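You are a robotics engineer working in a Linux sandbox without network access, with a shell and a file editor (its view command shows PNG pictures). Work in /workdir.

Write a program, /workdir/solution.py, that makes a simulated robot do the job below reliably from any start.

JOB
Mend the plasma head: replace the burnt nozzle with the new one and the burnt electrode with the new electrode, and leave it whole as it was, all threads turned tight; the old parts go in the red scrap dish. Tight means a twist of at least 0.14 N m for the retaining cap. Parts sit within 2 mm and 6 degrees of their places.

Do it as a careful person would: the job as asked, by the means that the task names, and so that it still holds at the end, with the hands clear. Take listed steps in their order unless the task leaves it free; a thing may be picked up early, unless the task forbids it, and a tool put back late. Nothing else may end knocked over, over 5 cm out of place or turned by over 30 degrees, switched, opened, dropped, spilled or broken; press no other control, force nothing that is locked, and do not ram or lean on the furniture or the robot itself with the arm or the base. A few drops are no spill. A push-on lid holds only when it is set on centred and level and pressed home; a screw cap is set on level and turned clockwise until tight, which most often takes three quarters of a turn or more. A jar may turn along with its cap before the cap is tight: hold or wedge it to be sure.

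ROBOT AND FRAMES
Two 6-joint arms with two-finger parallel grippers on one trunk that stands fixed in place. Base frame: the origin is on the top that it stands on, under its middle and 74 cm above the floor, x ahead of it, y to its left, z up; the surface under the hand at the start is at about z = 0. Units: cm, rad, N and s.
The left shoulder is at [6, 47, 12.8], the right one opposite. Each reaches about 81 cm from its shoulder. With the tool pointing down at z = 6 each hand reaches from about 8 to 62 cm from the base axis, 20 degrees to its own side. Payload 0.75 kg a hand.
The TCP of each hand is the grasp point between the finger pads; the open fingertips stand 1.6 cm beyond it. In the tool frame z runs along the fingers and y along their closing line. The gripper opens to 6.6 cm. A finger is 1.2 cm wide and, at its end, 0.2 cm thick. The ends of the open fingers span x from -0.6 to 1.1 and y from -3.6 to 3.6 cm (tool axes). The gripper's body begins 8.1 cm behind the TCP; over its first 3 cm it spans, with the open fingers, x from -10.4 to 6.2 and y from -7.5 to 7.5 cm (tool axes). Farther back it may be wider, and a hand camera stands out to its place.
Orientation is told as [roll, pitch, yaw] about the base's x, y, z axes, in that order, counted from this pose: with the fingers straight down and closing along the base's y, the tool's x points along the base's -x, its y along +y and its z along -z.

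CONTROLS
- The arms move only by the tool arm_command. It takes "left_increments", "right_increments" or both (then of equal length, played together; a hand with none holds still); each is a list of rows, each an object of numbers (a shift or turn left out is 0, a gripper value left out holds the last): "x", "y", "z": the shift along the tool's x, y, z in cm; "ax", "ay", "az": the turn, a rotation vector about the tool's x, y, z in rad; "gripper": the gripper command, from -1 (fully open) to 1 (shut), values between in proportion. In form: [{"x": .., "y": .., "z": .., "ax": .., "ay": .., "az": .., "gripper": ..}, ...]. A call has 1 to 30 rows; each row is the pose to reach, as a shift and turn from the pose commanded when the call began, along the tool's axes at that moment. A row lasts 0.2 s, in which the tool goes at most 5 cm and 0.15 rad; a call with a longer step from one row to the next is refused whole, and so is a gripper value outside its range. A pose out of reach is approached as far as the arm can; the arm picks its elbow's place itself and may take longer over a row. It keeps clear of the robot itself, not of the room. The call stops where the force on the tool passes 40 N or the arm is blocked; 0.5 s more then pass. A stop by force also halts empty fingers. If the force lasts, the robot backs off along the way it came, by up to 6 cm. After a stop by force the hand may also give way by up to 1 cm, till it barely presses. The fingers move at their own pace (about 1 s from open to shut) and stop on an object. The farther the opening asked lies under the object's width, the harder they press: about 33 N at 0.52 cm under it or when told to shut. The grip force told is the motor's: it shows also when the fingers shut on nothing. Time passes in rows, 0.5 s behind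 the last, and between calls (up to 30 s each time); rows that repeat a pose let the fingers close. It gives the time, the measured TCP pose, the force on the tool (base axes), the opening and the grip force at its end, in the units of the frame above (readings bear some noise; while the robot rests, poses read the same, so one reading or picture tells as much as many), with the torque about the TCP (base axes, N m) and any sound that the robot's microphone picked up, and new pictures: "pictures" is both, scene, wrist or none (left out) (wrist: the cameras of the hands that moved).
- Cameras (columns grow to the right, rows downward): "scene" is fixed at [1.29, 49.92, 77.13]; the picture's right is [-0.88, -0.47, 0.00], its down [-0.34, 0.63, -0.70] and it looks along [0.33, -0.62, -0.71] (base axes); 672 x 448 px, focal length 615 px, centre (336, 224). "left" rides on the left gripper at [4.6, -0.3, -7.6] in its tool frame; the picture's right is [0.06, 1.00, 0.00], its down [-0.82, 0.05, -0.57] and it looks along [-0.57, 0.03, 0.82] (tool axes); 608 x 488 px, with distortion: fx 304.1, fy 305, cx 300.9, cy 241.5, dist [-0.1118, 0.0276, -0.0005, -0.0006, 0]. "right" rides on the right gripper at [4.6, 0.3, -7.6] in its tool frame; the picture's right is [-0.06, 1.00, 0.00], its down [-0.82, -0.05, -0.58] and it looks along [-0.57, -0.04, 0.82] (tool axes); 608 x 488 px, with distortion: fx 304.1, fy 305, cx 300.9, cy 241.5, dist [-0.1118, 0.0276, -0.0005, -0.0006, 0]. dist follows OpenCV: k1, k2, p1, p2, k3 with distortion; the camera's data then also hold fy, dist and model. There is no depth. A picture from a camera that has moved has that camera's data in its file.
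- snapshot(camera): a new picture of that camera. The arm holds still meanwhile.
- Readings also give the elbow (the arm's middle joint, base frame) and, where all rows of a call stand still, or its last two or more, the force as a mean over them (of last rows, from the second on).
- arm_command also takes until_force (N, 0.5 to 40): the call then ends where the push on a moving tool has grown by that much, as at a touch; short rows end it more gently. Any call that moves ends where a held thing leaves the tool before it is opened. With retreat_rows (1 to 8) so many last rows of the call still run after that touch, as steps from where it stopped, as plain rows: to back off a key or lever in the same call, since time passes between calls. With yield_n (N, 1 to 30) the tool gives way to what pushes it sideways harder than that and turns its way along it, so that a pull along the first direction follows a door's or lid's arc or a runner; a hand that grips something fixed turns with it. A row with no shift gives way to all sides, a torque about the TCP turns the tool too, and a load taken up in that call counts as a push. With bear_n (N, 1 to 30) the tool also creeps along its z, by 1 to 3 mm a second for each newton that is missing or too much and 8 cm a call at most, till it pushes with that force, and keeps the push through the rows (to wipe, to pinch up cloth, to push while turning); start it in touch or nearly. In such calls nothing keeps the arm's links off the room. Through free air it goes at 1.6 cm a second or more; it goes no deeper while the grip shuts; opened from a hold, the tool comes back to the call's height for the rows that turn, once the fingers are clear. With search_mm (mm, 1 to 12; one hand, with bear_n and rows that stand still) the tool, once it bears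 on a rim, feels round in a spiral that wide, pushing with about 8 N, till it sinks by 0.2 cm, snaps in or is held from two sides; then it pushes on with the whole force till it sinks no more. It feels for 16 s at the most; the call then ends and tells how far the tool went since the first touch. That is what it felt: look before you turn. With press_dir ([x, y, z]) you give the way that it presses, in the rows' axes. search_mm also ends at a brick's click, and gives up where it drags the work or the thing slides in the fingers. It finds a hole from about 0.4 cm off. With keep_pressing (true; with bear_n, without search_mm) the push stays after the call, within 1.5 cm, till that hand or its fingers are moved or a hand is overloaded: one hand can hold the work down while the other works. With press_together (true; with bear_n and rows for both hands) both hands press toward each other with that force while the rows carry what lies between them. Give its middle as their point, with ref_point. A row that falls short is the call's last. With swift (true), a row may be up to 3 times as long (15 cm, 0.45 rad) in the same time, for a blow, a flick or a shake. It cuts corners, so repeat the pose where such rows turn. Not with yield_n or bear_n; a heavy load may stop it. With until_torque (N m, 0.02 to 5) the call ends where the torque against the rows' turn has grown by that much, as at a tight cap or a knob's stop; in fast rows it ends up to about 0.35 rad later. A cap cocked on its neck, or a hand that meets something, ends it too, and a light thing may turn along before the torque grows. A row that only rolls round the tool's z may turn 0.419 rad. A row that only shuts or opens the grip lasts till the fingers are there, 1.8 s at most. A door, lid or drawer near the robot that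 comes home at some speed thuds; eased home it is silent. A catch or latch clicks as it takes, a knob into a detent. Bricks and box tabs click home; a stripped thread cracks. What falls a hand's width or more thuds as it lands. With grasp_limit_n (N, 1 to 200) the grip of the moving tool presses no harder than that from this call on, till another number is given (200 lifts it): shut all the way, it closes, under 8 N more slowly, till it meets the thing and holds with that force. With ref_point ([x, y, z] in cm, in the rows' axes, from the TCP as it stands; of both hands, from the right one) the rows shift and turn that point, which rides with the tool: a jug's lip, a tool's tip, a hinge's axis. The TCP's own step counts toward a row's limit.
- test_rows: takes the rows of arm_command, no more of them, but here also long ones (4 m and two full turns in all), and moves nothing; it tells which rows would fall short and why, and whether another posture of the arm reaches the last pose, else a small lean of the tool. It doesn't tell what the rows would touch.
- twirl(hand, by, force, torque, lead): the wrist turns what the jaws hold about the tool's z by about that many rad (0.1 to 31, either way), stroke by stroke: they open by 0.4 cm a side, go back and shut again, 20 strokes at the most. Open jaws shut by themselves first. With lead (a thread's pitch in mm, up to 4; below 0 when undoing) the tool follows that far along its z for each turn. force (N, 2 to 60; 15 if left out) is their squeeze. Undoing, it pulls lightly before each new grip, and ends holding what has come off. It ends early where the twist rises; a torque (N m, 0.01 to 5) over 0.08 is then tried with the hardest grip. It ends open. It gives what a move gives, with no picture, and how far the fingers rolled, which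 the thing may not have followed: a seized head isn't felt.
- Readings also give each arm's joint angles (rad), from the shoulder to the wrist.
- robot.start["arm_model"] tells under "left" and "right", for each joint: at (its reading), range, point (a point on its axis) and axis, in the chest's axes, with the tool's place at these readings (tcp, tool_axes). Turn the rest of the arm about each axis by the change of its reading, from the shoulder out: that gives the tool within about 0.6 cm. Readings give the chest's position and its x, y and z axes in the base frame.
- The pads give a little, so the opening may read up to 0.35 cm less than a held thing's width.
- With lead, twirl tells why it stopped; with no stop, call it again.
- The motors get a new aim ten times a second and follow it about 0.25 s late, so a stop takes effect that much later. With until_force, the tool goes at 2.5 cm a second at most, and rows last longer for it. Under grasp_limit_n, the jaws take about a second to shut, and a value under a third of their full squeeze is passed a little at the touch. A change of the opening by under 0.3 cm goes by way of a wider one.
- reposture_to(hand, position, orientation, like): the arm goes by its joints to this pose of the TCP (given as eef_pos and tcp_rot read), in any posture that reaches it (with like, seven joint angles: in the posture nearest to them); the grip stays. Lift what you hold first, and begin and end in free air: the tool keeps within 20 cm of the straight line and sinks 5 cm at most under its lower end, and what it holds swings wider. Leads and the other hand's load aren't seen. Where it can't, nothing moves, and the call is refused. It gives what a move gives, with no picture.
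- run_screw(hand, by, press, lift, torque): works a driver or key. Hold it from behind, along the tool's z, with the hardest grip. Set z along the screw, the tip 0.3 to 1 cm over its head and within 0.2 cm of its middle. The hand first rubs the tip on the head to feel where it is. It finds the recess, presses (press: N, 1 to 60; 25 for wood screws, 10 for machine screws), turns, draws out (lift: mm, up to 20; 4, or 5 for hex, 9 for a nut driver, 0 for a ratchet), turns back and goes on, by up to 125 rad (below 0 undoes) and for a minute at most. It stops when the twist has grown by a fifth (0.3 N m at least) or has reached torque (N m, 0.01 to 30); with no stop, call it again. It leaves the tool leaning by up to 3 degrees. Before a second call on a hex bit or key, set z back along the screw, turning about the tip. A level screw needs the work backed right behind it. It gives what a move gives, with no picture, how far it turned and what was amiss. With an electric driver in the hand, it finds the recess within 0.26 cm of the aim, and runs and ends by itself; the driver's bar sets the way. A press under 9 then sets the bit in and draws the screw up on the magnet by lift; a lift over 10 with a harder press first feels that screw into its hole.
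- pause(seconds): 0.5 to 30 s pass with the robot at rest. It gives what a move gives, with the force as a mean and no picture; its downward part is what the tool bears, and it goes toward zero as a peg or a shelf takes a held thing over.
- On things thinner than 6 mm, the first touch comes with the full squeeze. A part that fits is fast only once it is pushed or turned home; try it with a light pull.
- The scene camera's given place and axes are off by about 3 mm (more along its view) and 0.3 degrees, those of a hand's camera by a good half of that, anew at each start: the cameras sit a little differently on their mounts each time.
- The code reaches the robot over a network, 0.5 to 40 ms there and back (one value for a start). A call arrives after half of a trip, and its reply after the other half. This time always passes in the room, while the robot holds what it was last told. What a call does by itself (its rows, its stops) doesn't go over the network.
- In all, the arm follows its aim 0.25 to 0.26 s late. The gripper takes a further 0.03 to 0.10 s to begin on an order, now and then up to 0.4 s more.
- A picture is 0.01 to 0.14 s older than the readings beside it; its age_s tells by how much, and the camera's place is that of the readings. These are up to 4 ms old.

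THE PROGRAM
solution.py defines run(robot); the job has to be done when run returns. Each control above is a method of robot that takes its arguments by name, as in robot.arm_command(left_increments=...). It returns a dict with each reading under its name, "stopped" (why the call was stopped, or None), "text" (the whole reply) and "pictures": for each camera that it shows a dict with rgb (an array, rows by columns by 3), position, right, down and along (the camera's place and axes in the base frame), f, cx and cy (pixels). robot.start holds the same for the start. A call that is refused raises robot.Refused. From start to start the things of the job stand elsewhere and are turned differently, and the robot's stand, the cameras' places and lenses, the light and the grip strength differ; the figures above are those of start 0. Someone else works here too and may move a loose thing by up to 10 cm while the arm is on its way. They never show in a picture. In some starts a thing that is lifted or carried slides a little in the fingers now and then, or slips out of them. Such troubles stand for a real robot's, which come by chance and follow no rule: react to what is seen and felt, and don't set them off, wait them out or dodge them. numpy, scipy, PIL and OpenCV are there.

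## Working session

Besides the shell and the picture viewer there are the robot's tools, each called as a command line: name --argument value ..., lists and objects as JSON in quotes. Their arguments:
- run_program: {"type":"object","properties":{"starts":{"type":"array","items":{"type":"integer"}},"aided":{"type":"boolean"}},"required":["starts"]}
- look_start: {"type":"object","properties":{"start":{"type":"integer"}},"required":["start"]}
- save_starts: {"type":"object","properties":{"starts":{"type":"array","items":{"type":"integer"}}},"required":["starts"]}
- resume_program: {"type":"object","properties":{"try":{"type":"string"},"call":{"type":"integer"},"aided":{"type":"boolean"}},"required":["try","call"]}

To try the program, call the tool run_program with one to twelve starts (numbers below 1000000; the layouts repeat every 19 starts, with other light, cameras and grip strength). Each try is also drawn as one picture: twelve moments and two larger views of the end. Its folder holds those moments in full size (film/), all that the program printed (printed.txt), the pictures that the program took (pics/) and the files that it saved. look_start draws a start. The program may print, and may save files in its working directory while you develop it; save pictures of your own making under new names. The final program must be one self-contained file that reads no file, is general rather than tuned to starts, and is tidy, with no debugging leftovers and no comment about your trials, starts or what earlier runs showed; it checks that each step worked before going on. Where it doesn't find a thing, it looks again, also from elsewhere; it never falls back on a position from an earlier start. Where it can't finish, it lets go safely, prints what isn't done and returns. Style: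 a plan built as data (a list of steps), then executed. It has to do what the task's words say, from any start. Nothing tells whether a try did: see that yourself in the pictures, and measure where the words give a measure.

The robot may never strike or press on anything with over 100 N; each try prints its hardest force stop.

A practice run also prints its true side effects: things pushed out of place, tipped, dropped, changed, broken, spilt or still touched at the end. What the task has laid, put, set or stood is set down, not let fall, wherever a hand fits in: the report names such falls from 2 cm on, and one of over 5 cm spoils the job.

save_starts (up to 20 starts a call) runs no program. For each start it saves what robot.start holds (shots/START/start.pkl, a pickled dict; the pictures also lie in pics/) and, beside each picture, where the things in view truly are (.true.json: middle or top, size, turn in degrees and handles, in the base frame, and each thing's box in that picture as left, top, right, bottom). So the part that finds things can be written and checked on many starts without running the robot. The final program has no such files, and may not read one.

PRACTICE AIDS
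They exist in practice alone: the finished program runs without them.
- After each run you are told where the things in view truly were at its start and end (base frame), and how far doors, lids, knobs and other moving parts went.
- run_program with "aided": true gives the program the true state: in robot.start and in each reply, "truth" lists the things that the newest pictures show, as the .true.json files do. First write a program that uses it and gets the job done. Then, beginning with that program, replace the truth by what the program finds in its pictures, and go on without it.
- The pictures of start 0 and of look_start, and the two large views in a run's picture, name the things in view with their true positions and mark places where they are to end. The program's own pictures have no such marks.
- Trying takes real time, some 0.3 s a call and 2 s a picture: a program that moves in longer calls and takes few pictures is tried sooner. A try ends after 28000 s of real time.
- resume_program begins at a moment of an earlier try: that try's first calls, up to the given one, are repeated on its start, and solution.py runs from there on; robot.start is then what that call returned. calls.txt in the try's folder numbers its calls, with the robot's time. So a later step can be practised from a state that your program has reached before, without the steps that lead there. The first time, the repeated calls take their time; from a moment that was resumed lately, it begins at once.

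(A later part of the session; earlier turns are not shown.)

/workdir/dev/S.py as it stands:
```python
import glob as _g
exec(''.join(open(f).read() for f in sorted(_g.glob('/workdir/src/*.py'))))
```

```bash
cd /workdir && cat src/f_arm.py src/g_bench.py
```

```text
# ---------------------------------------------------------------------------------------------- arms

PINCH = np.array([0.35, 0.0, 1.3])
WIDE_OPEN = 6.6
TRAVEL_HEIGHT = 22.0
FAST, SLOW, CREEP = 3.5, 1.0, 0.25
# How far a joint's command has to lie beyond it before it moves, backwards and forwards.  For the shoulder, which
# bears the arm, this grows with each cm that the wrist is out.
JOINT_LAG = np.array([[-2.5, 0, -13, -2, -4.5, -3], [2.5, 7, 0, 2, 2.5, 3]]) / 1000
LAG_PER_CM = np.array([[0, -0.93, 0, 0, 0, 0], [0, -0.24, 0, 0, 0, 0]]) / 1000


class Trouble(Exception):
    """A step did not work out."""


class Missing(Trouble):
    """A thing is not where it was thought to be."""

    def __init__(self, thing):
        super().__init__(f"the {thing.name} is not where it was")
        self.thing = thing


class Arm:
    """One arm with its hand and camera.  Its poses are the true ones as far as they are known: the skew and the
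    lift, found by looking at the upright head, make up for what the readings get wrong."""

    def __init__(self, robot, side):
        self.robot, self.side = robot, side
        start = robot.start
        model = start["arm_model"][side]
        chest = pose(start["chest position"], squared(np.transpose(start["chest axes"])))
        self.joints = [index for index, (low, high) in enumerate(model["range"]) if high > low]
        self.zero = np.array(model["at"])[self.joints]
        self.range = np.array(model["range"])[self.joints]
        self.points = carry(chest, np.array(model["point"])[self.joints])
        self.axes = unit(np.array(model["axis"])[self.joints]) @ chest[:3, :3].T
        self.tip = chest @ pose(model["tcp"], squared(np.transpose(model["tool_axes"])))
        self.shoulder = self.points[1]
        self.skew, self.lift, self.levelled = np.eye(3), 0.0, False
        self.learnt_lag = np.zeros((2, 6))
        self.held = self.grip = None
        self.aim, self.aim_is_exact = self._take(start), False
        view = View(start["pictures"][side])
        self.told_mount = self.mount = inverse(self.aim) @ view.camera
        self.mount_merit = 0.0
        self.calibrate_camera(view)

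    # Kinematics

    def _chain(self, angles, true):
        rotation, shift, axes, points = np.eye(3), np.zeros(3), [], []
        for axis, point, change in zip(self.axes, self.points, angles - self.zero):
            axes.append(rotation @ axis)
            points.append(rotation @ point + shift)
            wrist, step = rotation, turn(axis * change)
            rotation, shift = rotation @ step, shift + rotation @ (point - step @ point)
        tool = pose(shift, rotation) @ self.tip
        slopes = np.vstack([np.cross(axes, tool[:3, 3] - points).T, np.transpose(axes)])
        if true:
            tool = pose(tool[:3, 3] + self.lift * UP, wrist @ self.skew @ wrist.T @ tool[:3, :3])
        return tool, slopes, wrist

    def _solve(self, goal, angles, true=True):
        for _ in range(40):
            tool, slopes, _ = self._chain(angles, true)
            error = np.r_[goal[:3, 3] - tool[:3, 3], turn_of(goal[:3, :3] @ tool[:3, :3].T)]
            if np.abs(error * [1, 1, 1, 20, 20, 20]).max() < 2e-3:
                return angles
            step = np.linalg.lstsq(slopes, error, rcond=1e-5)[0]
            angles = np.clip(angles + step / max(1, np.abs(step).max() / 0.4), *self.range.T)
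        return None

    def reaches(self, goal, least_bend=0.5):
        """Whether the arm reaches a pose with its elbow and wrist well bent."""
        wrist = goal[:3, 3] - 20 * goal[:3, 2]
        if not 20 < np.linalg.norm(wrist - self.shoulder) < 62:
            return False
        swing = (bearing(self.shoulder, wrist) - bearing(self.shoulder, self.points[4])) * self.axes[0, 2]
        angles = self._solve(goal, np.array([self.zero[0] + swing, 0.2, 1.4, 0.0, 1.4, 0.0]))
        return angles is not None and angles[2] > least_bend and 0.4 < angles[4] < 2.1 and abs(angles[3]) < 1.3

    @property
    def tool(self):
        return self._chain(self.angles, True)[0]

    def true_up(self, rotation, lift):
        """Take in that the tool is truly turned by so much more, and so much higher, than was thought."""
        wrist = self._chain(self.angles, False)[2]
        self.skew = wrist.T @ rotation @ wrist @ self.skew
        self.lift += lift
        self.levelled = True

    # Readings

    def _take(self, reply):
        def reading(name):
            return np.array(reply[f"{self.side}_{name}"], float)
        read = pose(reading("eef_pos"), Rotation.from_euler("xyz", reading("tcp_rot")).as_matrix() @ TOOL_DOWN)
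        self._follow(read, reading("joint angles")[self.joints])
        self.opening = float(reading("gripper_width"))
        self.twist = float(reading("ft_torque") @ read[:3, 2])
        return read

    def _follow(self, read, near):
        angles = self._solve(read, near, true=False)
        self.angles = near if angles is None else angles

    def look(self):
        view = View(self.robot.snapshot(camera=self.side)["pictures"][self.side])
        self._follow(view.camera @ inverse(self.told_mount), self.angles)
        view.camera = self.tool @ self.mount
        return view

    def fingers(self):
        return fingers_shape(self.opening), self.tool

    def calibrate_camera(self, view):
        """Find the camera's place on the hand from where the open fingers show."""
        shape, tool = self.fingers()
        found = fit(shape, tool, [(view, ())], view.camera[:3, 3], [0.2] * 3 + [0.002] * 3, span=16)
        if found.merit > self.mount_merit:
            self.mount, self.mount_merit = inverse(found.place) @ view.camera, found.merit

    # Moves

    def _send(self, aims, opening=None, **options):
        """Command a list of poses, as the readings count them.  Tells why the arm stopped short, if it did."""
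        for first in range(0, len(aims), 30):
            rows = []
            for aim in aims[first:first + 30]:
                step = inverse(self.aim) @ aim
                numbers = np.r_[step[:3, 3], turn_of(step[:3, :3])].round(5)
                rows.append(dict(zip(("x", "y", "z", "ax", "ay", "az"), numbers.tolist())))
                if opening is not None:
                    rows[-1]["gripper"] = 1 - 2 * opening / WIDE_OPEN
            reply = self.robot.arm_command(**{f"{self.side}_increments": rows}, **options)
            read = self._take(reply)
            self.aim = read if reply["stopped"] else aim
            self.aim_is_exact &= not reply["stopped"]
            if self.held and opening is None and self.opening < self.held.width - 0.55:
                raise Trouble(f"the {self.held.name} has left the fingers")
            if reply["stopped"]:
                return reply["stopped"]
        return None

    def _lead(self, path):
        """The commands that take the tool along a path, each joint's running ahead by its lag; with the joints'
        last angles and the ways they last went."""
        angles = anchor = self.angles
        way, aims = np.zeros(6), [self.aim]
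        for tool in path:
            angles = self._solve(tool, angles)
            if angles is None:
                raise Trouble(f"the {self.side} arm cannot reach that far")
            going = np.abs(angles - anchor) > 0.0006
            way, anchor = np.where(going, np.sign(angles - anchor), way), np.where(going, angles, anchor)
            aims += stepped(aims[-1], self._command(angles, way), 4.8, 0.145)
        return aims[1:], angles, way

    def _command(self, angles, way=0):
        """The command that brings the joints to these angles from the given sides, or with none rests them there."""
        tool = self._chain(angles, False)[0]
        back, forth = JOINT_LAG + LAG_PER_CM * apart(carry(tool, -20 * UP), self.shoulder) + self.learnt_lag
        return self._chain(angles + (back + forth) / 2 + way * (forth - back) / 2, False)[0]

    def _fix_aim(self):
        """Rows count from the last command, which is not told at the start or after a stop: give a known one."""
        self.aim, self.aim_is_exact = self._command(self.angles), True
        self._take(self.robot.reposture_to(
            hand=self.side, position=self.aim[:3, 3].tolist(), like=np.insert(self.angles, 2, 0.0).tolist(),
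            orientation=Rotation.from_matrix(self.aim[:3, :3] @ TOOL_DOWN).as_euler("xyz").tolist()))

    def move(self, *goals, step=SLOW, free=True, opening=None):
        """Go along straight lines, so many cm a row.  Slow moves in free air teach the lags."""
        start, path = self.tool, []
        for goal in goals:
            leg = stepped(start, goal, step, 0.03 * step)
            if len(leg) > 2 and step > SLOW:
                leg[-1:] = [between(leg[-2], goal, share) for share in (0.6, 0.9, 1)]
            path += leg
            start = goal
        aims, angles, way = self._lead(path)
        stopped = self._send(aims, opening)
        if stopped:
            raise Trouble(f"the {self.side} arm was stopped: {stopped}")
        if free and step <= SLOW:
            self.learnt_lag += 0.2 * (angles - self.angles) * np.array([way < 0, way > 0])
            self.learnt_lag = np.clip(self.learnt_lag, -0.008, 0.008)

    def settle(self, goal, point=PINCH, sideways=0.07, height=0.15):
        """Move in free air until that point of the tool is where it is asked to be."""
        for _ in range(4):
            self.move(goal)
            error = carry(self.tool, point) - carry(goal, point)
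            if np.hypot(error[0], error[1]) < sideways and abs(error[2]) < height:
                break

    def aloft(self, tool):
        return shifted(tool, max(0.0, TRAVEL_HEIGHT - tool[2, 3]) * UP)

    def within_reach(self, tool):
        """The same place with the least lean away from the shoulder that lets the arm reach it."""
        sideways = np.cross(heading(bearing(self.shoulder, tool[:3, 3])), UP)
        for lean in np.arange(0, 0.8, 0.05):
            leaning = turned_about(tool, lean * sideways, carry(tool, PINCH))
            if self.reaches(leaning):
                return leaning
        return tool

    def travel(self, goal, opening=None):
        """Go to a pose over the top of everything on the bench."""
        if not self.aim_is_exact:
            self._fix_aim()
        if apart(goal[:3, 3], self.tool[:3, 3]) < 4 and goal[2, 3] > self.tool[2, 3] - 1:
            stations = [goal]
        else:
            stations = [self.within_reach(self.aloft(end)) for end in (self.tool, goal)] + [goal]
        self.move(*stations, step=FAST, opening=opening)

    def go_home(self):
        outward = np.sign(self.shoulder[1])
        home = pose(self.shoulder * [1, 1, 0] + [26, -2 * outward, 26], tool_rotation(-0.4 * outward, 0))
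        if apart(home[:3, 3], self.tool[:3, 3]) > 3:
            self.travel(home, None if self.held else WIDE_OPEN)

    def shut(self, squeeze):
        self._send([self._command(self.angles)] * 5, 0.0, grasp_limit_n=squeeze)

    def release(self, opening):
        self.held = self.grip = None
        self._send([self._command(self.angles)] * 3, min(opening, WIDE_OPEN))

    def spin(self, angle, step=0.4, **options):
        """Roll the hand about its own axis, clockwise as seen from the wrist."""
        count = int(np.ceil(abs(angle) / step)) or 1
        return self._send([self.aim @ pose(rotation=turn(UP * angle * (row + 1) / count)) for row in range(count)],
                          **options)

    def orbit(self, centre, angle, step, **options):
        """Swing the hand about an upright axis, anticlockwise as seen from above."""
        count = int(np.ceil(abs(angle) / step)) or 1
        path = [turned_about(self.tool, UP * angle * (row + 1) / count, centre) for row in range(count)]
        return self._send(self._lead(path)[0], **options)


# ------------------------------------------------------------------------------------ knowing the bench

MAST = (0.0, 0.0, 6.0, 14.0)
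HAND_OUTLINE = np.array([(x, y, -8.1) for x in (-6, 0, 6.2) for y in (-7.5, -4, 0, 4, 7.5)]
                        + [(-10.4, y, -8.1) for y in (-3, 0, 3)] + [(6.5, 0, -6.5)])
FINGER_OUTLINE = np.array([(0.4, 0.2, 1.6), (0.2, 1.1, -0.4), (-1.4, 1.0, -2.0), (1.6, 2.0, -2.2), (2.0, 3.0, -4.5),
                           (-2.3, 3.0, -4.5)])
LOOKOUTS = ((30, 22), (16, 22), (30, 6), (16, 4), (32, 36), (28, -6))


class Bench:
    """Where things are, kept up to date from pictures."""

    def __init__(self, robot):
        self.robot = robot
        self.arms = [Arm(robot, side) for side in ("left", "right")]
        self.head, self.dish, self.cap = plasma_head(), scrap_dish(), retaining_cap()
        self.burnt_nozzle = nozzle("burnt nozzle", DARK, BURNT_TINT)
        self.burnt_electrode = electrode("burnt electrode", DARK, BURNT_TINT, pinch=3.5)
        self.new_nozzle = nozzle("new nozzle", COPPER, COPPER_TINT)
        self.new_electrode = electrode("new electrode", COPPER, COPPER_TINT, pinch=3.0)
        self.parts = [self.burnt_electrode, self.new_electrode, self.burnt_nozzle, self.new_nozzle, self.cap]
        self.mounted = {}
        for part in (self.burnt_electrode, self.burnt_nozzle, self.cap):
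            self.mount(part, pose(part.seat * UP))

    def mount(self, part, offset):
        """Note a part's pose on the head, or with None that it is off."""
        self.mounted.pop(part, None)
        if offset is not None:
            self.mounted[part] = offset
        self.head.shape = self.assembly()
        capped = self.cap in self.mounted
        self.head.patch = carry(self.mounted[self.cap], self.cap.patch) if capped else THREAD_PATCH
        self.put_head(self.head.place)

    def put_head(self, place):
        self.head.place = place
        for part, offset in self.mounted.items():
            part.place = None if place is None else place @ offset

    def assembly(self, without=None):
        """The head with what shows of the parts on it."""
        shown = {part: offset for part, offset in self.mounted.items() if part is not without}
        if self.burnt_nozzle in self.mounted or self.new_nozzle in self.mounted:
            outer = [(part.shape, offset) for part, offset in shown.items() if part.width > 2]
            return Group(HEAD, *outer)
        return Group(HEAD, SWIRL_RING, *((part.shape, offset) for part, offset in shown.items()))

    def loose_parts(self):
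        held = [arm.held for arm in self.arms]
        return [part for part in self.parts if part.place is not None and part not in [*self.mounted, *held]]

    def obstacles(self, thing, arm=None):
        """What may hide a thing."""
        found = []
        if thing is not self.head and self.head.place is not None:
            found.append((self.assembly(without=thing), self.head.place))
        if arm:
            found.append(arm.fingers())
            if arm.held not in (None, thing):
                found.append((arm.held.shape, arm.tool @ arm.grip))
        return found

    # Looking from afar

    def scene(self):
        return View(self.robot.snapshot(camera="scene")["pictures"]["scene"])

    def spot(self, view, thing, arm=None):
        """Look for a thing all over a picture, passing over what is known to be another."""
        others = [part.position for part in self.loose_parts() if part is not thing and part.tint == thing.tint]
        for found in search(view, thing, self.obstacles(thing, arm)):
            if found.share > 0.75 or all(apart(found.place[:3, 3], other) > 1.5 for other in others):
                return found
        return None

    def locate(self, *things):
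        """Find things with the scene camera, and what it does not show with the hands' cameras."""
        for arm in self.arms:
            arm.go_home()
        missing = self._note(self.scene(), things)
        for x, y in LOOKOUTS:
            for arm in self.arms:
                if missing:
                    outward = np.sign(arm.shoulder[1])
                    place = np.array([x, outward * y, 26.0])
                    arm.travel(arm.within_reach(pose(place, tool_rotation(bearing(arm.shoulder, place), -0.1))))
                    missing = self._note(arm.look(), missing, arm)
                    arm.go_home()
        if missing:
            raise Trouble(f"the {missing[0].name} is nowhere to be seen")

    def _note(self, view, things, arm=None):
        missing = []
        for thing in things:
            found = self.spot(view, thing, arm)
            if found is None:
                missing.append(thing)
            elif thing is self.head:
                self.put_head(pose(found.place[:3, 3] * [1, 1, 0], turn(bearing((0, 0), found.place[:2, 0]) * UP)))
            else:
                thing.place = found.place
        return missing

    # Looking from close by

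    def see_head(self, arm, rough=False):
        """Take a picture and fit the head in it.  As the head stands upright on the bench, whatever tilt and
        height it seems to have are errors of the arm."""
        view, centre = arm.look(), arm.tool[:3, 3]
        obstacles = self.obstacles(self.head, arm)
        if rough:
            found = fit(self.head.shape, self.head.place, [(view, obstacles)], centre, [1] * 3 + [0.07] * 3, span=50)
            if found.share < 0.6:
                found = max([found, *search(view, self.head, obstacles)], key=lambda other: other.merit)
            guess, spread = found.place, [0.3] * 3 + [0.03] * 3
        else:
            guess, spread = self.head.place, [0.2] * 3 + [0.012, 0.012, 0.04]
        obstacles += [(part.shape, guess @ offset) for part, offset in self.mounted.items()]
        found = fit(HEAD, guess, [(view, obstacles + [(SWIRL_RING, guess)])], centre, spread)
        if not convincing(found, 25):
            if not rough:
                return self.see_head(arm, rough=True)
            raise Missing(self.head)
        error = turn(turn_onto(found.place[:3, 2], UP))
        if not arm.levelled:
            yaw = turn_of(self.head.place[:3, :3] @ (error @ found.place[:3, :3]).T)[2]
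            error = turn(np.clip(yaw, -0.11, 0.11) * UP) @ error
        place = turned_about(found.place, turn_of(error), centre)
        arm.true_up(error, -place[2, 3])
        self.put_head(shifted(place, -place[2, 3] * UP))
        view.camera = arm.tool @ arm.mount
        return view

    def see_mounted(self, arm, part, view):
        """How a part sits on the head, or None if it is not there."""
        found = fit(part.shape, part.place, [(view, self.obstacles(part, arm))], part.position + 1.5 * UP,
                    [0.04, 0.04, 0.4, 0.03, 0.03, 0.001], span=12)
        if not convincing(found):
            return None
        self.mount(part, inverse(self.head.place) @ found.place)
        return self.mounted[part]

    def see_loose(self, arm, thing, rough=False):
        view = arm.look()
        if rough:
            found = self.spot(view, thing, arm)
            guess, spread = found and found.place, [0.6, 0.6, 0.4, 0.03, 0.03, 0.05]
        else:
            guess, spread = thing.place, [0.3, 0.3, 0.2, 0.02, 0.02, 0.001]
        if guess is not None:
            found = fit(thing.shape, guess, [(view, self.obstacles(thing, arm))], guess[:3, 3], spread, span=16)
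        if guess is None or not convincing(found):
            raise Missing(thing)
        thing.place = found.place

    def see_held(self, arm, view):
        """Find how the held part sits in the fingers, where it may have slid or swung.  Tells whether it shows."""
        part, tool = arm.held, arm.tool
        obstacles, pinch, last = self.obstacles(part, arm), carry(tool, PINCH), tool @ arm.grip

        def fitted(guess, span):
            return fit(part.shape, guess, [(view, obstacles)], pinch, [0.25, 0.05, 0.25, 0.04, 0.07, 0.002], span,
                       tool[:3, :3])
        found = fitted(last, 0)
        others = [turned_about(shifted(last, -slide * UP), swing * tool[:3, 1], pinch)
                  for slide in np.arange(-0.4, 2.1, 0.4) for swing in np.arange(-3, 4) * 0.14]
        other = max((fitted(*trial) for trial in shortlist(view, part.shape, others, obstacles, 0.15, 4)),
                    key=lambda trial: trial.merit, default=found)
        if other.merit > found.merit + 0.12 * found.total:
            found = other
        if found.share > 0.3:
            arm.grip = inverse(tool) @ found.place
        part.place = tool @ arm.grip
        return found.share > 0.3

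    # Room

    def clearance(self, tool, part):
        """How far the open hand stays from everything but the part that it is at."""
        jaws = FINGER_OUTLINE + [0, opening_for(part) / 2, 0]
        points = carry(tool, np.vstack([HAND_OUTLINE, jaws, jaws * [1, -1, 1]]))
        posts = [MAST] + [(*other.position[:2], other.shape.radius, other.position[2] + other.shape.height)
                          for other in self.loose_parts() if other is not part]
        if apart(carry(tool, PINCH), self.head.position) > 2:
            posts += [(*self.head.position[:2], radius, top) for radius, top in ((2.6, 16), (5, 5.2), (9, 1.5))]
        posts = np.array(posts)
        sideways = np.linalg.norm(points[:, None, :2] - posts[:, :2], axis=2) - posts[:, 2]
        return float(np.maximum(sideways, points[:, 2:] - posts[:, 3]).min())

    def free_spots(self):
        """Places on the bench with room to stand a part, the handiest first."""
        for arm in self.arms:
            arm.go_home()
        grid = np.stack(np.meshgrid(np.arange(4.0, 48), np.arange(-40.0, 41), [0.0], indexing="ij"), axis=-1)[:, :, 0]
        room = room_map(self.scene(), grid)
        for thing, radius in [(self.head, 9), (self.dish, 8), *((part, 4) for part in self.loose_parts())]:
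            room = np.minimum(room, np.linalg.norm((grid - thing.position)[..., :2], axis=-1) - radius)
        distance = np.linalg.norm(grid - self.head.position, axis=-1)
        cost = distance + 6 * np.maximum(6 - room, 0) + 2 * np.maximum(grid[..., 0] - self.head.position[0], 0)
        spots = []
        for index in np.argsort(cost, axis=None):
            point = grid.reshape(-1, 3)[index]
            if room.flat[index] >= 3.5 and all(apart(point, other) > 3 for other in spots):
                spots.append(point)
        return spots


def opening_for(part):
    return min(part.width + 2.2, WIDE_OPEN)
```

```bash
cd /workdir && cat src/h_handling.py src/i_turning.py src/j_plan.py
```

```text
# ------------------------------------------------------------------------------------------ handling

HOVER = 6.5
LEANS = np.arange(0, 0.85, 0.1)
SWINGS = (0, 0.35, -0.35, 0.7, -0.7, 1.05, -1.05, 1.4, -1.4)
Carry = namedtuple("Carry", "cost arm taking leaving")


def grasp_pose(part, foot, rotation, pinch=PINCH):
    return pose(foot + part.pinch * UP - rotation @ pinch, rotation)


def erect_over(arm, foot):
    """The tool pose that has the held part upright with its foot at that point."""
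    place = arm.tool @ arm.grip
    return shifted(turned_about(arm.tool, turn_onto(place[:3, 2], UP), place[:3, 3]), foot - place[:3, 3])


def best_turn(bench, arm, part, foot, lean):
    """The cost and the rotation of the handiest way to hold an upright part there with that lean."""
    options = []
    rise = part.stops[0] - foot[2] if foot[2] > 9 else HOVER
    for swing in SWINGS:
        rotation = tool_rotation(bearing(arm.shoulder, foot) + swing, lean)
        tool = grasp_pose(part, foot, rotation)
        room = bench.clearance(tool, part)
        if room > 0.3:
            options.append((0.15 * abs(swing) + 0.3 * max(0, 2.5 - room), swing, tool))
    for cost, _, tool in sorted(options, key=lambda option: option[:2]):
        if arm.reaches(shifted(tool, rise * UP)) and arm.reaches(tool):
            return cost, tool[:3, :3]
    return None


def plan_carry(bench, part, source, target):
    """The arm and the tool rotations that take an upright part from one point to another, or None."""
    best = None
    for lean in LEANS:
        for arm in sorted(bench.arms, key=lambda arm: apart(arm.shoulder, target)):
            if best and best.cost <= lean:
                return best
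            leaving = best_turn(bench, arm, part, target, lean)
            taking = leaving and best_turn(bench, arm, part, source, lean)
            if taking and (best is None or lean + taking[0] + leaving[0] < best.cost):
                best = Carry(lean + taking[0] + leaving[0], arm, taking[1], leaving[1])
    return best


def make_ready(bench, arm):
    """Send the other arm home, and let this one take its bearings on the head if it has not yet."""
    for other in bench.arms:
        if other is not arm:
            other.go_home()
    if not arm.levelled:
        towards = bearing(arm.shoulder, bench.head.position)
        back = max(4.0, apart(arm.shoulder, bench.head.position) - 57)
        arm.travel(arm.within_reach(pose(bench.head.position - back * heading(towards) + 23 * UP,
                                         tool_rotation(towards, 0.2))), WIDE_OPEN)
        bench.see_head(arm, rough=True)


def take(bench, part, target):
    """Pick a part up in such a way that it can be left at the target, which is given as a function."""
    for _ in range(4):
        expected = part.position
        plan = plan_carry(bench, part, expected, target())
        if plan is None:
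            raise Trouble(f"neither arm can carry the {part.name} from where it is")
        arm = plan.arm
        fresh = not arm.levelled
        make_ready(bench, arm)
        if fresh:
            continue
        rise = part.stops[0] - part.position[2] if part in bench.mounted else HOVER
        arm.travel(arm.within_reach(grasp_pose(part, part.position + max(rise, 5) * UP, plan.taking)),
                   opening_for(part))
        sight(bench, arm, part, rough=True)
        if apart(part.position, expected) < 2:
            close_in(bench, arm, part, lambda: grasp_pose(part, centred_foot(part), plan.taking))
            grasp(bench, arm, part)
            return plan
    raise Trouble(f"the {part.name} does not stay in one place")


def centred_foot(part):
    """Where the part's foot would be if it stood upright under its pinch."""
    return carry(part.place, part.pinch * UP) - part.pinch * UP


def sight(bench, arm, part, rough=False):
    if part not in bench.mounted:
        bench.see_loose(arm, part, rough)
    else:
        bench.see_mounted(arm, part, bench.see_head(arm, rough))


def close_in(bench, arm, part, goal):
    """Bring the open fingers down round a part, looking just over its top and again beside it."""
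    over = shifted(goal(), (part.shape.height - part.pinch + 1.0) * UP)
    arm.settle(arm.within_reach(over), sideways=0.25, height=0.4)
    sight(bench, arm, part)
    arm.settle(shifted(goal(), 0.5 * UP), sideways=0.12, height=0.25)
    sight(bench, arm, part)
    arm.settle(goal())


def grasp(bench, arm, part):
    arm.shut(part.squeeze)
    if abs(arm.opening - part.width + 0.1) > 0.35:
        arm.release(opening_for(part))
        raise Trouble(f"the fingers did not shut on the {part.name} as they should")
    arm.held, arm.grip = part, inverse(arm.tool) @ part.place
    arm.grip[1, 3] = 0


def lift(bench, arm):
    """Draw the held part straight up until it is clear.  Tells whether it came."""
    part, low = arm.held, arm.tool
    arm.move(shifted(low, 0.9 * UP), step=CREEP, free=False)
    if arm.tool[2, 3] < low[2, 3] + 0.35:
        arm.move(low, free=False)
        arm.release(opening_for(part))
        return False
    rise = part.stops[0] - part.position[2] if part in bench.mounted else 3.0
    bench.mount(part, None)
    arm.move(shifted(low, rise * UP), step=0.5, free=False)
    return True


def bring(arm, rotation, foot):
    arm.travel(arm.within_reach(pose(foot - rotation @ arm.grip[:3, 3], rotation)))


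def set_down(arm, foot):
    """Lower the held part until it stands, and let go."""
    part = arm.held
    arm.settle(erect_over(arm, foot + 0.9 * UP), arm.grip[:3, 3], sideways=0.3, height=0.2)
    above = arm.tool
    for depth in np.arange(0.5, 2.2, 0.3):
        arm.move(shifted(above, -depth * UP), step=CREEP, free=False)
        if arm.tool[2, 3] > above[2, 3] - depth + 0.3:
            break
    part.place = pose(carry(arm.tool, arm.grip[:3, 3]))
    let_go(arm, part)


def let_go(arm, part):
    arm.release(opening_for(part))
    arm.move(arm.within_reach(shifted(arm.tool, (part.shape.height - part.pinch + 2) * UP)), free=False)


def watch(bench, arm):
    """Where the held part's foot is from the head's, and how the part tilts."""
    if not bench.see_held(arm, bench.see_head(arm)):
        raise Trouble(f"the {arm.held.name} cannot be made out in the fingers")
    return arm.held.position - bench.head.position, tilt_of(arm.held.place)


def line_up(bench, arm, height, sideways):
    for _ in range(5):
        arm.settle(erect_over(arm, bench.head.position + height * UP), arm.grip[:3, 3], sideways, height=0.2)
        offset, tilt = watch(bench, arm)
        if np.hypot(*offset[:2]) < sideways + 0.03 and tilt < 0.04:
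            return


def push_home(bench, arm):
    """Feed the held part down the head's axis.  Tells whether it went all the way."""
    for height in arm.held.pushes:
        for _ in range(2):
            arm.move(erect_over(arm, bench.head.position + height * UP), step=CREEP, free=False)
            offset, tilt = watch(bench, arm)
            if offset[2] < height + 0.28 or tilt > 0.12:
                break
        if offset[2] > height + 0.28 or tilt > 0.12:
            return False
    return True


def insert(bench, arm):
    part = arm.held
    bench.see_held(arm, bench.see_head(arm, rough=True))
    for height in part.stops[:-1]:
        line_up(bench, arm, height, 0.15)
    for _ in range(4):
        line_up(bench, arm, part.stops[-1], 0.06)
        if push_home(bench, arm):
            bench.mount(part, pose(max(part.pushes[-1] + 0.1, part.seat) * UP if part is bench.cap else part.seat * UP))
            let_go(arm, part)
            return
        arm.move(shifted(arm.tool, (part.stops[-1] - part.position[2]) * UP), step=0.5, free=False)
        watch(bench, arm)
    raise Trouble(f"the {part.name} does not go in")


# ------------------------------------------------------------------------------------ turning the cap

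TURNING_PINCH = np.array([0.08, 0.0, 1.3])
# The tool's lean and how far it may swing to either side: upright where the arm reaches that far.
STROKES = ((0.0, 2.6), (0.15, 1.0), (0.3, 0.9), (0.45, 0.8))
THREAD_ANGLE = 21.0
TIGHT = 0.25


class Wrench:
    """A hand round the cap, turning it stroke by stroke.  Swings count anticlockwise as seen from above."""

    def __init__(self, bench):
        self.bench, self.cap = bench, bench.cap
        self.arm = min(bench.arms, key=lambda arm: apart(arm.shoulder, bench.head.position))
        arm = self.arm
        make_ready(bench, arm)
        self.lean = 0.0
        arm.travel(arm.within_reach(shifted(self.pose_at(0), HOVER * UP)), WIDE_OPEN)
        sight(bench, arm, self.cap, rough=True)
        for self.lean, self.reach in STROKES:
            if arm.reaches(self.pose_at(min(self.reach, 1.0)), least_bend=0.3):
                break
        else:
            raise Trouble("the head is too far away to turn its cap")
        arm.settle(arm.within_reach(shifted(self.pose_at(0), 2.5 * UP)), sideways=0.25, height=0.4)
        sight(bench, arm, self.cap)
        arm.settle(self.pose_at(0), sideways=0.2, height=0.3)

    def pose_at(self, swing):
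        rotation = tool_rotation(bearing(self.arm.shoulder, self.bench.head.position) + swing, self.lean)
        return grasp_pose(self.cap, centred_foot(self.cap), rotation, TURNING_PINCH)

    @property
    def swing(self):
        return turn_of(self.arm.tool[:3, :3] @ self.pose_at(0)[:3, :3].T)[2]

    def swing_to(self, swing, step=0.4, **options):
        """Tells why the hand stopped short, if it did."""
        if self.lean == 0:
            return self.arm.spin(self.swing - swing, step, **options)
        return self.arm.orbit(self.bench.head.position, swing - self.swing, min(step, 0.1), **options)

    def take_hold(self, swing):
        self.swing_to(swing)
        sight(self.bench, self.arm, self.cap)
        self.arm.settle(self.pose_at(self.swing))
        self.arm.shut(self.cap.squeeze)
        if abs(self.arm.opening - self.cap.width + 0.1) > 0.35:
            raise Trouble("the fingers did not shut on the cap as they should")

    def leave(self):
        self.arm.release(WIDE_OPEN)
        self.swing_to(0.0)
        self.arm.move(self.arm.within_reach(shifted(self.arm.tool, 4 * UP)), free=False)

    def undo(self, angle):
        for _ in range(int(np.ceil(angle / (2 * self.reach)))):
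            self.take_hold(-self.reach)
            self.swing_to(self.reach, 0.3)
            self.arm.release(WIDE_OPEN)

    def tighten(self):
        for _ in range(int(np.ceil(1.6 * THREAD_ANGLE / (2 * self.reach)))):
            self.take_hold(self.reach)
            self.arm.move(shifted(self.arm.tool, -0.15 * UP), step=CREEP, free=False)
            stopped = self.swing_to(-self.reach, 0.18, until_torque=TIGHT)
            _w("   stroke", stopped, self.swing, self.arm.twist, self.bench.mounted[self.cap][2, 3])
            if stopped:
                return
            self.arm.release(WIDE_OPEN)
        raise Trouble("the cap does not come tight")


# ---------------------------------------------------------------------------------------------- steps

def survey(bench):
    for arm in bench.arms:
        arm.go_home()
        arm.calibrate_camera(arm.look())
    bench.locate(bench.head, bench.dish, bench.new_nozzle, bench.new_electrode)


def unscrew_cap(bench, angle=THREAD_ANGLE):
    wrench = Wrench(bench)
    wrench.undo(angle)
    wrench.leave()


def set_cap_aside(bench):
    cap = bench.cap
    spot = min(bench.free_spots()[:12], key=lambda point: carry_cost(bench, cap, cap.position, point))
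    plan = take(bench, cap, lambda: spot)
    if not lift(bench, plan.arm):
        unscrew_cap(bench, 5.0)
        raise Trouble("the cap was not yet free")
    bring(plan.arm, plan.leaving, spot + 3 * UP)
    bench.see_held(plan.arm, plan.arm.look())
    set_down(plan.arm, spot)
    bench.see_loose(plan.arm, cap)


def carry_cost(bench, part, source, target):
    plan = plan_carry(bench, part, source, target)
    return np.inf if plan is None else plan.cost + 0.02 * apart(source, target)


def scrap(bench, part, along):
    """Take a burnt part off the head and stand it in the dish, so far beyond the middle as seen from the arm."""
    def spot():
        shoulder = min((arm.shoulder for arm in bench.arms), key=lambda point: apart(point, bench.dish.position))
        return bench.dish.position + along * heading(bearing(shoulder, bench.dish.position)) + DISH_FLOOR * UP
    plan = take(bench, part, spot)
    arm = plan.arm
    if not lift(bench, arm):
        raise Trouble(f"the {part.name} does not come off")
    bring(arm, plan.leaving, spot() + 11 * UP)
    bench.see_loose(arm, bench.dish, rough=True)
    bring(arm, plan.leaving, spot() + 4 * UP)
    bench.see_loose(arm, bench.dish)
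    set_down(arm, spot())


def fit_part(bench, part):
    plan = take(bench, part, lambda: bench.head.position + part.seat * UP)
    arm = plan.arm
    if not lift(bench, arm):
        raise Trouble(f"the {part.name} does not come off the bench")
    bring(arm, plan.leaving, bench.head.position + (part.stops[0] + 1.0) * UP - 6 * plan.leaving[:, 2] * [1, 1, 0])
    insert(bench, arm)
    offset = bench.see_mounted(arm, part, bench.see_head(arm))
    _w("   seated", part.name, offset is not None and (offset[:3, 3].round(2), tilt_of(offset)))


def tighten_cap(bench):
    wrench = Wrench(bench)
    wrench.tighten()
    wrench.leave()
    offset = bench.see_mounted(wrench.arm, bench.cap, bench.see_head(wrench.arm))
    _w("   seated", offset is not None and (offset[:3, 3].round(2), tilt_of(offset)))


def clear_hands(bench):
    for arm in bench.arms:
        arm.go_home()


Step = namedtuple("Step", "what action arguments")


def make_plan(bench):
    return [
        Step("find the head, the dish and the new parts", survey, ()),
        Step("unscrew the cap", unscrew_cap, ()),
        Step("set the cap aside", set_cap_aside, ()),
        Step("put the burnt nozzle in the dish", scrap, (bench.burnt_nozzle, 2.8)),
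        Step("put the burnt electrode in the dish", scrap, (bench.burnt_electrode, -1.5)),
        Step("put the new electrode in", fit_part, (bench.new_electrode,)),
        Step("put the new nozzle on", fit_part, (bench.new_nozzle,)),
        Step("put the cap on", fit_part, (bench.cap,)),
        Step("screw the cap tight", tighten_cap, ()),
        Step("take the hands away", clear_hands, ()),
    ]


def run(robot):
    bench = Bench(robot)
    plan = make_plan(bench)
    for index, step in enumerate(plan):
        for attempt in range(3):
            try:
                step.action(bench, *step.arguments)
                break
            except Trouble as trouble:
                print(f"Trouble in '{step.what}': {trouble}")
                if any(arm.held for arm in bench.arms):
                    return
                if isinstance(trouble, Missing):
                    bench.locate(trouble.thing)
        else:
            print("Not done:", "; ".join(later.what for later in plan[index:]))
            return
    print("The head is mended.")
```

```bash
cd /workdir && cat dev/trace.py dev/build.sh dev/fits.py dev/L.py dev/headmoves.py && ls runs | tail -20 && ls runs/013_start13 runs/013_start13/pics | head -30
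```

```text
# ---- dev tracing (not part of the final program)
import pickle as _pk, sys as _sys, time as _time, traceback as _tb, os as _os
_run, _fit, _plan = run, fit, make_plan
_LOG=[]; _F=None; _ST={'truth':{},'clock':0,'n':0}
np.set_printoptions(suppress=True,linewidth=250,precision=2)
def _changed(n,t):
    v=(t['centre'],t['tilt'],t.get('turn') if n.startswith('plasma') else 0); old=_ST.get(n); _ST[n]=v; return v!=old
def _w(*a): print(*a,file=_F); _F.flush()
def _who(depth=2,n=4):
    f=_sys._getframe(depth); out=[]
    while f and len(out)<n:
        if f.f_code.co_name not in('_send','<lambda>','run','_run','call','<listcomp>','act'): out.append(f.f_code.co_name)
        f=f.f_back
    return '<'.join(out)
class _Robot:
    def __init__(s,r): s._r=r; s.start=r.start; s.Refused=r.Refused
    def __getattr__(s,name):
        def call(**k):
            o=getattr(s._r,name)(**k); _ST['n']+=1
            _LOG.append((name,k,{a:b for a,b in o.items() if a!='pictures'}))
            _ST['clock']=o.get('clock',_ST['clock'])
            if name=='arm_command':
                h='left' if 'left_increments' in k else 'right'
                extra=[l for l in o['text'].split('\n') if not l.startswith(('clock','left','right','chest'))]
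                _w('%3d t%.0f %s n%d'%(_ST['n'],o['clock'],h[0],len(k[h+'_increments'])),_who(),np.array(o[h+'_eef_pos']),'F',o[h+'_wrist_force'],'Tz',o[h+'_ft_torque'][2],'w',o[h+'_gripper_width'],*extra)
            elif name=='snapshot':
                _ST['truth']={t['name']:t for t in o.get('truth',[]) if 'centre' in t}
                _w('%3d snapshot'%_ST['n'],k['camera'],' '.join('%s%s/%s'%(''.join(x[0] for x in n.split()),t['centre'],t['tilt']) for n,t in _ST['truth'].items() if n.startswith(('new','burnt','ret','swirl','plasma')) and _changed(n,t)).replace(', ',','))
            return o
        return call
def fit(shape,guess,sights,pivot,spread,span=0,frame=np.eye(3)):
    r=_fit(shape,guess,sights,pivot,spread,span,frame); who=_who(2,2)
    if 'search' not in who and 'fitted' not in who:
        _w('      fit',who,'%.2f/%d'%(r.share,r.count),'at',r.place[:3,3],'tilt %.1f'%np.degrees(tilt_of(r.place)),'moved',carry(r.place@inverse(guess),pivot)-pivot)
        v,ob=sights[0]; _ST.setdefault('fits',[]).append((_ST['n'],who,marks_of(v,shape,r.place,pivot,ob).pixels.astype(np.float32),r.place,v.camera))
    return r
_see_held=Bench.see_held
def _sh(self,arm,view):
    t=_time.process_time(); g0=arm.grip; ok=_see_held(self,arm,view); part=arm.held; ob=self.obstacles(part,arm)
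    m=marks_of(view,part.shape,part.place,part.position,ob); off,w=edge_offsets(view,m,1) if len(m.pixels) else (np.zeros(1),np.zeros(1))
    tr=_ST['truth'].get(part.name); th=_ST['truth'].get('plasma head'); c=carry(part.place,part.shape.height/2*UP)
    _w('      held',ok,'%.2f/%d'%(np.mean((abs(off)<1)&(w>.15)),len(off)),'foot-head',part.position-self.head.position,'tilt %.1f'%np.degrees(tilt_of(part.place)),'slid',inverse(arm.grip)[:3,:3]@(PINCH-arm.grip[:3,3]),
       *(('ERR',c-self.head.position-np.array(tr['centre'])+np.array(th['centre'])*[1,1,0],tr['tilt']) if tr and th else ()),'%.1fs'%(_time.process_time()-t))
    _ST.setdefault('fits',[]).append((_ST['n'],'see_held<'+_who(2,1),m.pixels.astype(np.float32),part.place,view.camera,arm.tool,g0,arm.opening,self.head.place))
    return ok
Bench.see_held=_sh
def make_plan(bench):
    _ST['bench']=bench
    def wrap(step):
        def act(*a):
            _w('==',step.what); return step.action(*a)
        return step._replace(action=act)
    return [wrap(s) for s in _plan(bench)]
def run(robot):
    global _F, print
    _F=open('trace.txt','w'); _p=print
    def print(*a,**k):
        _p(*a,**k)
        if 'file' not in k: _p('>>',*a,file=_F)
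    t=_time.time()
    try: _run(_Robot(robot))
    except Exception: _w(_tb.format_exc()); print(_tb.format_exc()[-700:])
    finally:
        _Robot(robot).snapshot(camera='scene')
        _pk.dump((robot.start,_LOG,_ST.get('fits')),open('log.pkl','wb')); _w('wall',_time.time()-t,'cpu',_time.process_time())
#!/bin/bash
cd /workdir
if [ "$1" = final ]; then cat src/*.py > solution.py; else cat src/*.py dev/trace.py $1 > solution.py; fi
python3 -m py_compile solution.py && wc -l solution.py; rm -rf __pycache__; date
# overlay of the fit marks on the pictures:  fits.py run out callno...
import sys, pickle, glob, cv2, numpy as np
run,out=sys.argv[1:3]; want=[int(x) for x in sys.argv[3:]]
start,log,fits=pickle.load(open(f'runs/{run}/log.pkl','rb'))
snaps=[n for n,(name,k,o) in enumerate(log,1) if name=='snapshot']
files=[f for f in sorted(glob.glob(f'runs/{run}/pics/*.png'),key=lambda f:int(f.split('/')[-1].split('_')[0])) if not f.split('/')[-1].startswith('000')]
tiles=[]
for n in want:
    im=cv2.imread(files[snaps.index(n)]); mine=[f for f in fits if f[0]==n and len(f[2])]
    last=mine[-1][2] if mine else np.array([[300,240.]])
    c=(last.min(0)+last.max(0))/2; h=int(max(70,(last.max(0)-last.min(0)).max()/2+25)); 
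    x0,y0=int(c[0]-h),int(c[1]-h); s=420/(2*h)
    M=np.array([[s,0,-s*x0+s/2-.5],[0,s,-s*y0+s/2-.5]]); t=cv2.warpAffine(im,M,(420,420),flags=cv2.INTER_CUBIC)
    t=(255*(t/255.)**0.7).astype(np.uint8)
    for f,col in zip(mine[::-1][:2],[(0,255,0),(255,128,0)]):
        for p in f[2]: cv2.circle(t,tuple(np.round(M@[p[0],p[1],1]).astype(int)),1,col,-1)
    cv2.putText(t,str(n),(5,20),0,.6,(0,0,255),2); tiles.append(t)
while len(tiles)%3 and len(tiles)>3: tiles.append(0*tiles[0])
cv2.imwrite(f'view/{out}.png',np.vstack([np.hstack(tiles[i:i+3]) for i in range(0,len(tiles),3)]))
import sys, pickle, glob, json, cv2, numpy as np
sys.path.insert(0,'/workdir/dev')
import S
np.set_printoptions(suppress=True,linewidth=250,precision=2)
class Run:
    def __init__(s,name):
        s.name=name; s.start,s.log,s.fits=pickle.load(open(f'/workdir/runs/{name}/log.pkl','rb'))
        s.snaps=[n for n,(nm,k,o) in enumerate(s.log,1) if nm=='snapshot']
        s.files=[f for f in sorted(glob.glob(f'/workdir/runs/{name}/pics/*.png'),key=lambda f:int(f.split('/')[-1].split('_')[0])) if not f.split('/')[-1].startswith('000')]
    def view(s,n,camera=None):
        f=s.files[s.snaps.index(n)]; cam=s.log[n-1][1]['camera']
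        p=dict(s.start['pictures'][cam]); p['rgb']=cv2.imread(f)[...,::-1]
        v=S.View(p)
        if camera is not None: v.camera=camera
        return v
    def truth(s,n): return {t['name']:t for t in s.log[n-1][2].get('truth',[]) if 'centre' in t}
import pickle,sys
for run in sys.argv[1:]:
    s,log,f=pickle.load(open(f'/workdir/runs/{run}/log.pkl','rb'))
    last=None; out=[]
    for n,(name,k,o) in enumerate(log,1):
        for t in o.get('truth',[]):
            if t['name']=='plasma head' and 'centre' in t:
                v=(*t['centre'][:2],t['yaw'],t['tilt'])
                if v!=last: out.append(f'{n}:{v}')
                last=v
    print(run,*out)
012_start2
012_start3
012_start4
012_start5
012_start6
012_start7
012_start8
012_start9
013_start1
013_start10
013_start11
013_start13
013_start14
013_start15
013_start16
013_start17
013_start18
013_start19
013_start20
013_start4
runs/013_start13:
calls.txt
film
film.png
log.pkl
pics
printed.txt
solution.py
trace.txt

runs/013_start13/pics:
000_left.json
000_left.png
000_right.json
000_right.png
000_scene.json
000_scene.png
003_left.json
003_left.png
007_right.json
007_right.png
008_scene.json
008_scene.png
010_left.json
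010_left.png
013_left.json
013_left.png
015_left.json
015_left.png
019_left.json
```

```bash
cd /workdir && tail -30 runs/013_start13/trace.txt; echo; tail -12 runs/013_start4/trace.txt; echo; tail -12 runs/013_start10/trace.txt; echo; tail -12 runs/013_start15/trace.txt
```

```text
197 t259 l n3 release<let_go<insert<fit_part [39.41  7.52 15.17] F [3.8, -4.7, 1.9] Tz 0.01 w 4.7
198 t260 l n5 move<let_go<insert<fit_part [39.39  7.56 19.29] F [-13.0, 15.1, -7.9] Tz -0.03 w 4.7
199 snapshot left nn[39.0,7.5,14.0]/1
      fit see_head<fit_part 0.65/218 at [39.25  7.69  0.  ] tilt 0.2 moved [ 0.03 -0.07  0.  ]
      fit see_mounted<fit_part 0.63/104 at [39.36  7.66 11.76] tilt 1.9 moved [ 0.04  0.03 -0.14]
   seated new nozzle (array([ 0.05,  0.03, 11.76]), 0.03315555766620134)
== put the cap on
200 t264 l n14 move<travel<take<fit_part [25.27 12.43  8.95] F [1.4, -1.6, 4.3] Tz 0.05 w 6.6
201 snapshot left 
      fit see_loose<sight 0.72/239 at [25.16 12.83 -0.01] tilt 0.0 moved [ 0.  0. -0.]
202 t265 l n3 move<settle<close_in<take [25.31 12.43  6.49] F [0.8, -2.7, 4.2] Tz 0.04 w 6.6
203 snapshot left 
      fit see_loose<sight 0.65/202 at [25.17 12.83 -0.02] tilt 0.1 moved [ 0.  0. -0.]
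204 t267 l n4 move<settle<close_in<take [25.37 12.44  2.96] F [1.1, -2.0, 4.6] Tz -0.01 w 6.6
205 snapshot left 
      fit see_loose<sight 0.63/182 at [25.17 12.85  0.01] tilt 0.1 moved [-0.    0.02  0.03]
206 t267 l n1 move<settle<close_in<take [25.31 12.44  2.52] F [1.6, -2.6, 4.4] Tz 0.02 w 6.6
207 t268 l n1 move<settle<close_in<take [25.39 12.51  2.48] F [4.5, -10.3, -2.9] Tz -0.01 w 6.6
208 t269 l n1 move<settle<close_in<take [25.43 12.51  2.62] F [-2.9, 6.5, -2.2] Tz 0.01 w 6.6
209 t270 l n1 move<settle<close_in<take [25.3  12.47  2.64] F [-1.8, 1.0, 2.7] Tz 0.03 w 6.6
210 t271 l n5 shut<grasp<take<fit_part [25.32 12.43  2.63] F [0.9, -3.6, 0.5] Tz 0.01 w 4.83
211 t273 l n4 move<lift<fit_part<<module> [25.33 12.39  3.46] F [-1.5, 2.1, -8.1] Tz 0.01 w 4.83
212 t274 l n5 move<lift<fit_part<<module> [25.28 12.45  5.52] F [-0.2, 1.6, -8.8] Tz -0.03 w 4.83
213 t278 l n15 move<travel<bring<fit_part [39.69  7.44 20.34] F [-14.2, 16.4, -10.2] Tz 0.01 w 4.83
214 snapshot left rc[39.2,7.6,19.9]/1
      fit see_head<insert 0.38/115 at [39.16  8.01 -0.15] tilt 2.0 moved [-0.01 -0.36 -0.17]
      fit see_head<insert 0.39/116 at [39.15  8.03 -0.16] tilt 2.2 moved [ 0.01 -0.03 -0.01]
>> Trouble in 'put the cap on': the plasma head is not where it was
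215 snapshot scene rc[39.3,7.5,19.9]/1
wall 470.5930323600769 cpu 30.867661978

      fit see_head<sight 0.89/203 at [33.8  10.42 -0.02] tilt 0.1 moved [-0.02 -0.03 -0.03]
      fit see_mounted<sight 0.79/208 at [33.79 10.4  10.49] tilt 0.2 moved [-0.    0.    0.02]
 69 t99 l n1 move<settle<close_in<take [34.08 10.07 13.43] F [4.1, -5.0, 3.8] Tz 0.03 w 6.61
 70 t99 l n1 move<settle<close_in<take [34.07 10.12 12.96] F [-0.2, 0.1, 3.4] Tz 0.03 w 6.61
 71 t100 l n1 move<settle<close_in<take [33.95 10.24 12.99] F [0.1, 1.4, -6.9] Tz -0.04 w 6.61
 72 t101 l n1 move<settle<close_in<take [34.02 10.14 13.1 ] F [8.9, -11.3, 1.3] Tz -0.04 w 6.61
 73 t102 l n5 shut<grasp<take<set_cap_aside [34.04 10.1  13.17] F [4.3, -5.2, 2.2] Tz 0.03 w 4.75
 74 t104 l n4 move<lift<set_cap_aside<<module> [34.02 10.14 14.04] F [0.3, 1.2, -8.5] Tz -0.01 w 4.75
 75 t108 l n12 move<lift<set_cap_aside<<module> [34.06 10.11 19.64] F [3.0, -3.7, 2.4] Tz 0.0 w 0.11 stopped in row 12 (left hand): the held thing left the tool; the commanded pose is now the measured one
>> Trouble in 'set the cap aside': the retaining cap has left the fingers
 76 snapshot scene 
wall 178.65795636177063 cpu 5.165532608

182 t236 r n4 move<settle<close_in<take [20.06 -9.86  2.83] F [1.2, 2.6, 4.9] Tz 0.0 w 6.58
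183 t237 r n1 move<settle<close_in<take [20.04 -9.81  2.81] F [-3.0, -11.1, -0.8] Tz 0.08 w 6.58
184 snapshot right 
      fit see_loose<sight 0.68/196 at [ 19.97 -10.04   0.07] tilt 0.2 moved [0.03 0.02 0.03]
185 t238 r n1 move<settle<close_in<take [20.04 -9.65  2.4 ] F [-3.0, -8.8, 2.1] Tz -0.06 w 6.58
186 t238 r n1 move<settle<close_in<take [20.05 -9.67  2.42] F [3.1, 11.2, -1.6] Tz 0.01 w 6.58
187 t240 r n5 shut<grasp<take<fit_part [20.09 -9.63  2.47] F [-0.6, -1.0, -0.1] Tz -0.04 w 4.78
188 t241 r n4 move<lift<fit_part<<module> [20.04 -9.66  3.3 ] F [-0.7, -1.7, -7.8] Tz -0.04 w 4.78
189 t244 r n5 move<lift<fit_part<<module> [20.15 -9.51  5.93] F [0.8, -1.1, 0.1] Tz -0.05 w 1.26 stopped in row 5 (right hand): the held thing left the tool; the commanded pose is now the measured one
>> Trouble in 'put the cap on': the retaining cap has left the fingers
190 snapshot scene rc[19.8,-9.2,2.2]/0
wall 412.4427659511566 cpu 18.663316475

 85 snapshot left 
      fit see_head<sight 0.85/298 at [21.38  1.94  0.12] tilt 0.1 moved [0.01 0.01 0.12]
      fit see_mounted<sight 0.72/108 at [21.31  1.99 11.91] tilt 0.3 moved [0.01 0.01 0.04]
 86 t122 l n1 move<settle<close_in<take [21.54  1.78 14.72] F [3.0, -10.3, 2.8] Tz 0.03 w 4.72
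 87 t123 l n1 move<settle<close_in<take [21.33  1.71 14.72] F [-2.2, 6.2, -3.8] Tz -0.01 w 4.72
 88 t124 l n1 move<settle<close_in<take [21.42  1.7  14.78] F [-2.1, 7.4, -5.4] Tz 0.04 w 4.72
 89 t125 l n5 shut<grasp<take<scrap [21.47  1.61 14.9 ] F [0.4, 0.9, -0.8] Tz -0.03 w 2.41
 90 t126 l n4 move<lift<scrap<<module> [21.46  1.68 15.55] F [-0.1, 0.8, -7.5] Tz 0.01 w 2.41
 91 t129 l n7 move<lift<scrap<<module> [21.46  1.66 18.63] F [-0.1, -1.4, -0.1] Tz -0.01 w 0.0 stopped in row 7 (left hand): the held thing left the tool; the commanded pose is now the measured one
>> Trouble in 'put the burnt nozzle in the dish': the burnt nozzle has left the fingers
 92 snapshot scene sr[20.8,1.7,11.4]/0
wall 218.57351732254028 cpu 7.35195664
```

```bash
cd /workdir && python3 dev/fits.py 013_start13 f13 214 199 && cat runs/013_start4/printed.txt | tail -30; ls runs/013_start13/pics | tail -5
```

```text
Trouble in 'set the cap aside': the retaining cap has left the fingers
237_left.png
246_left.json
246_left.png
247_scene.json
247_scene.png
```

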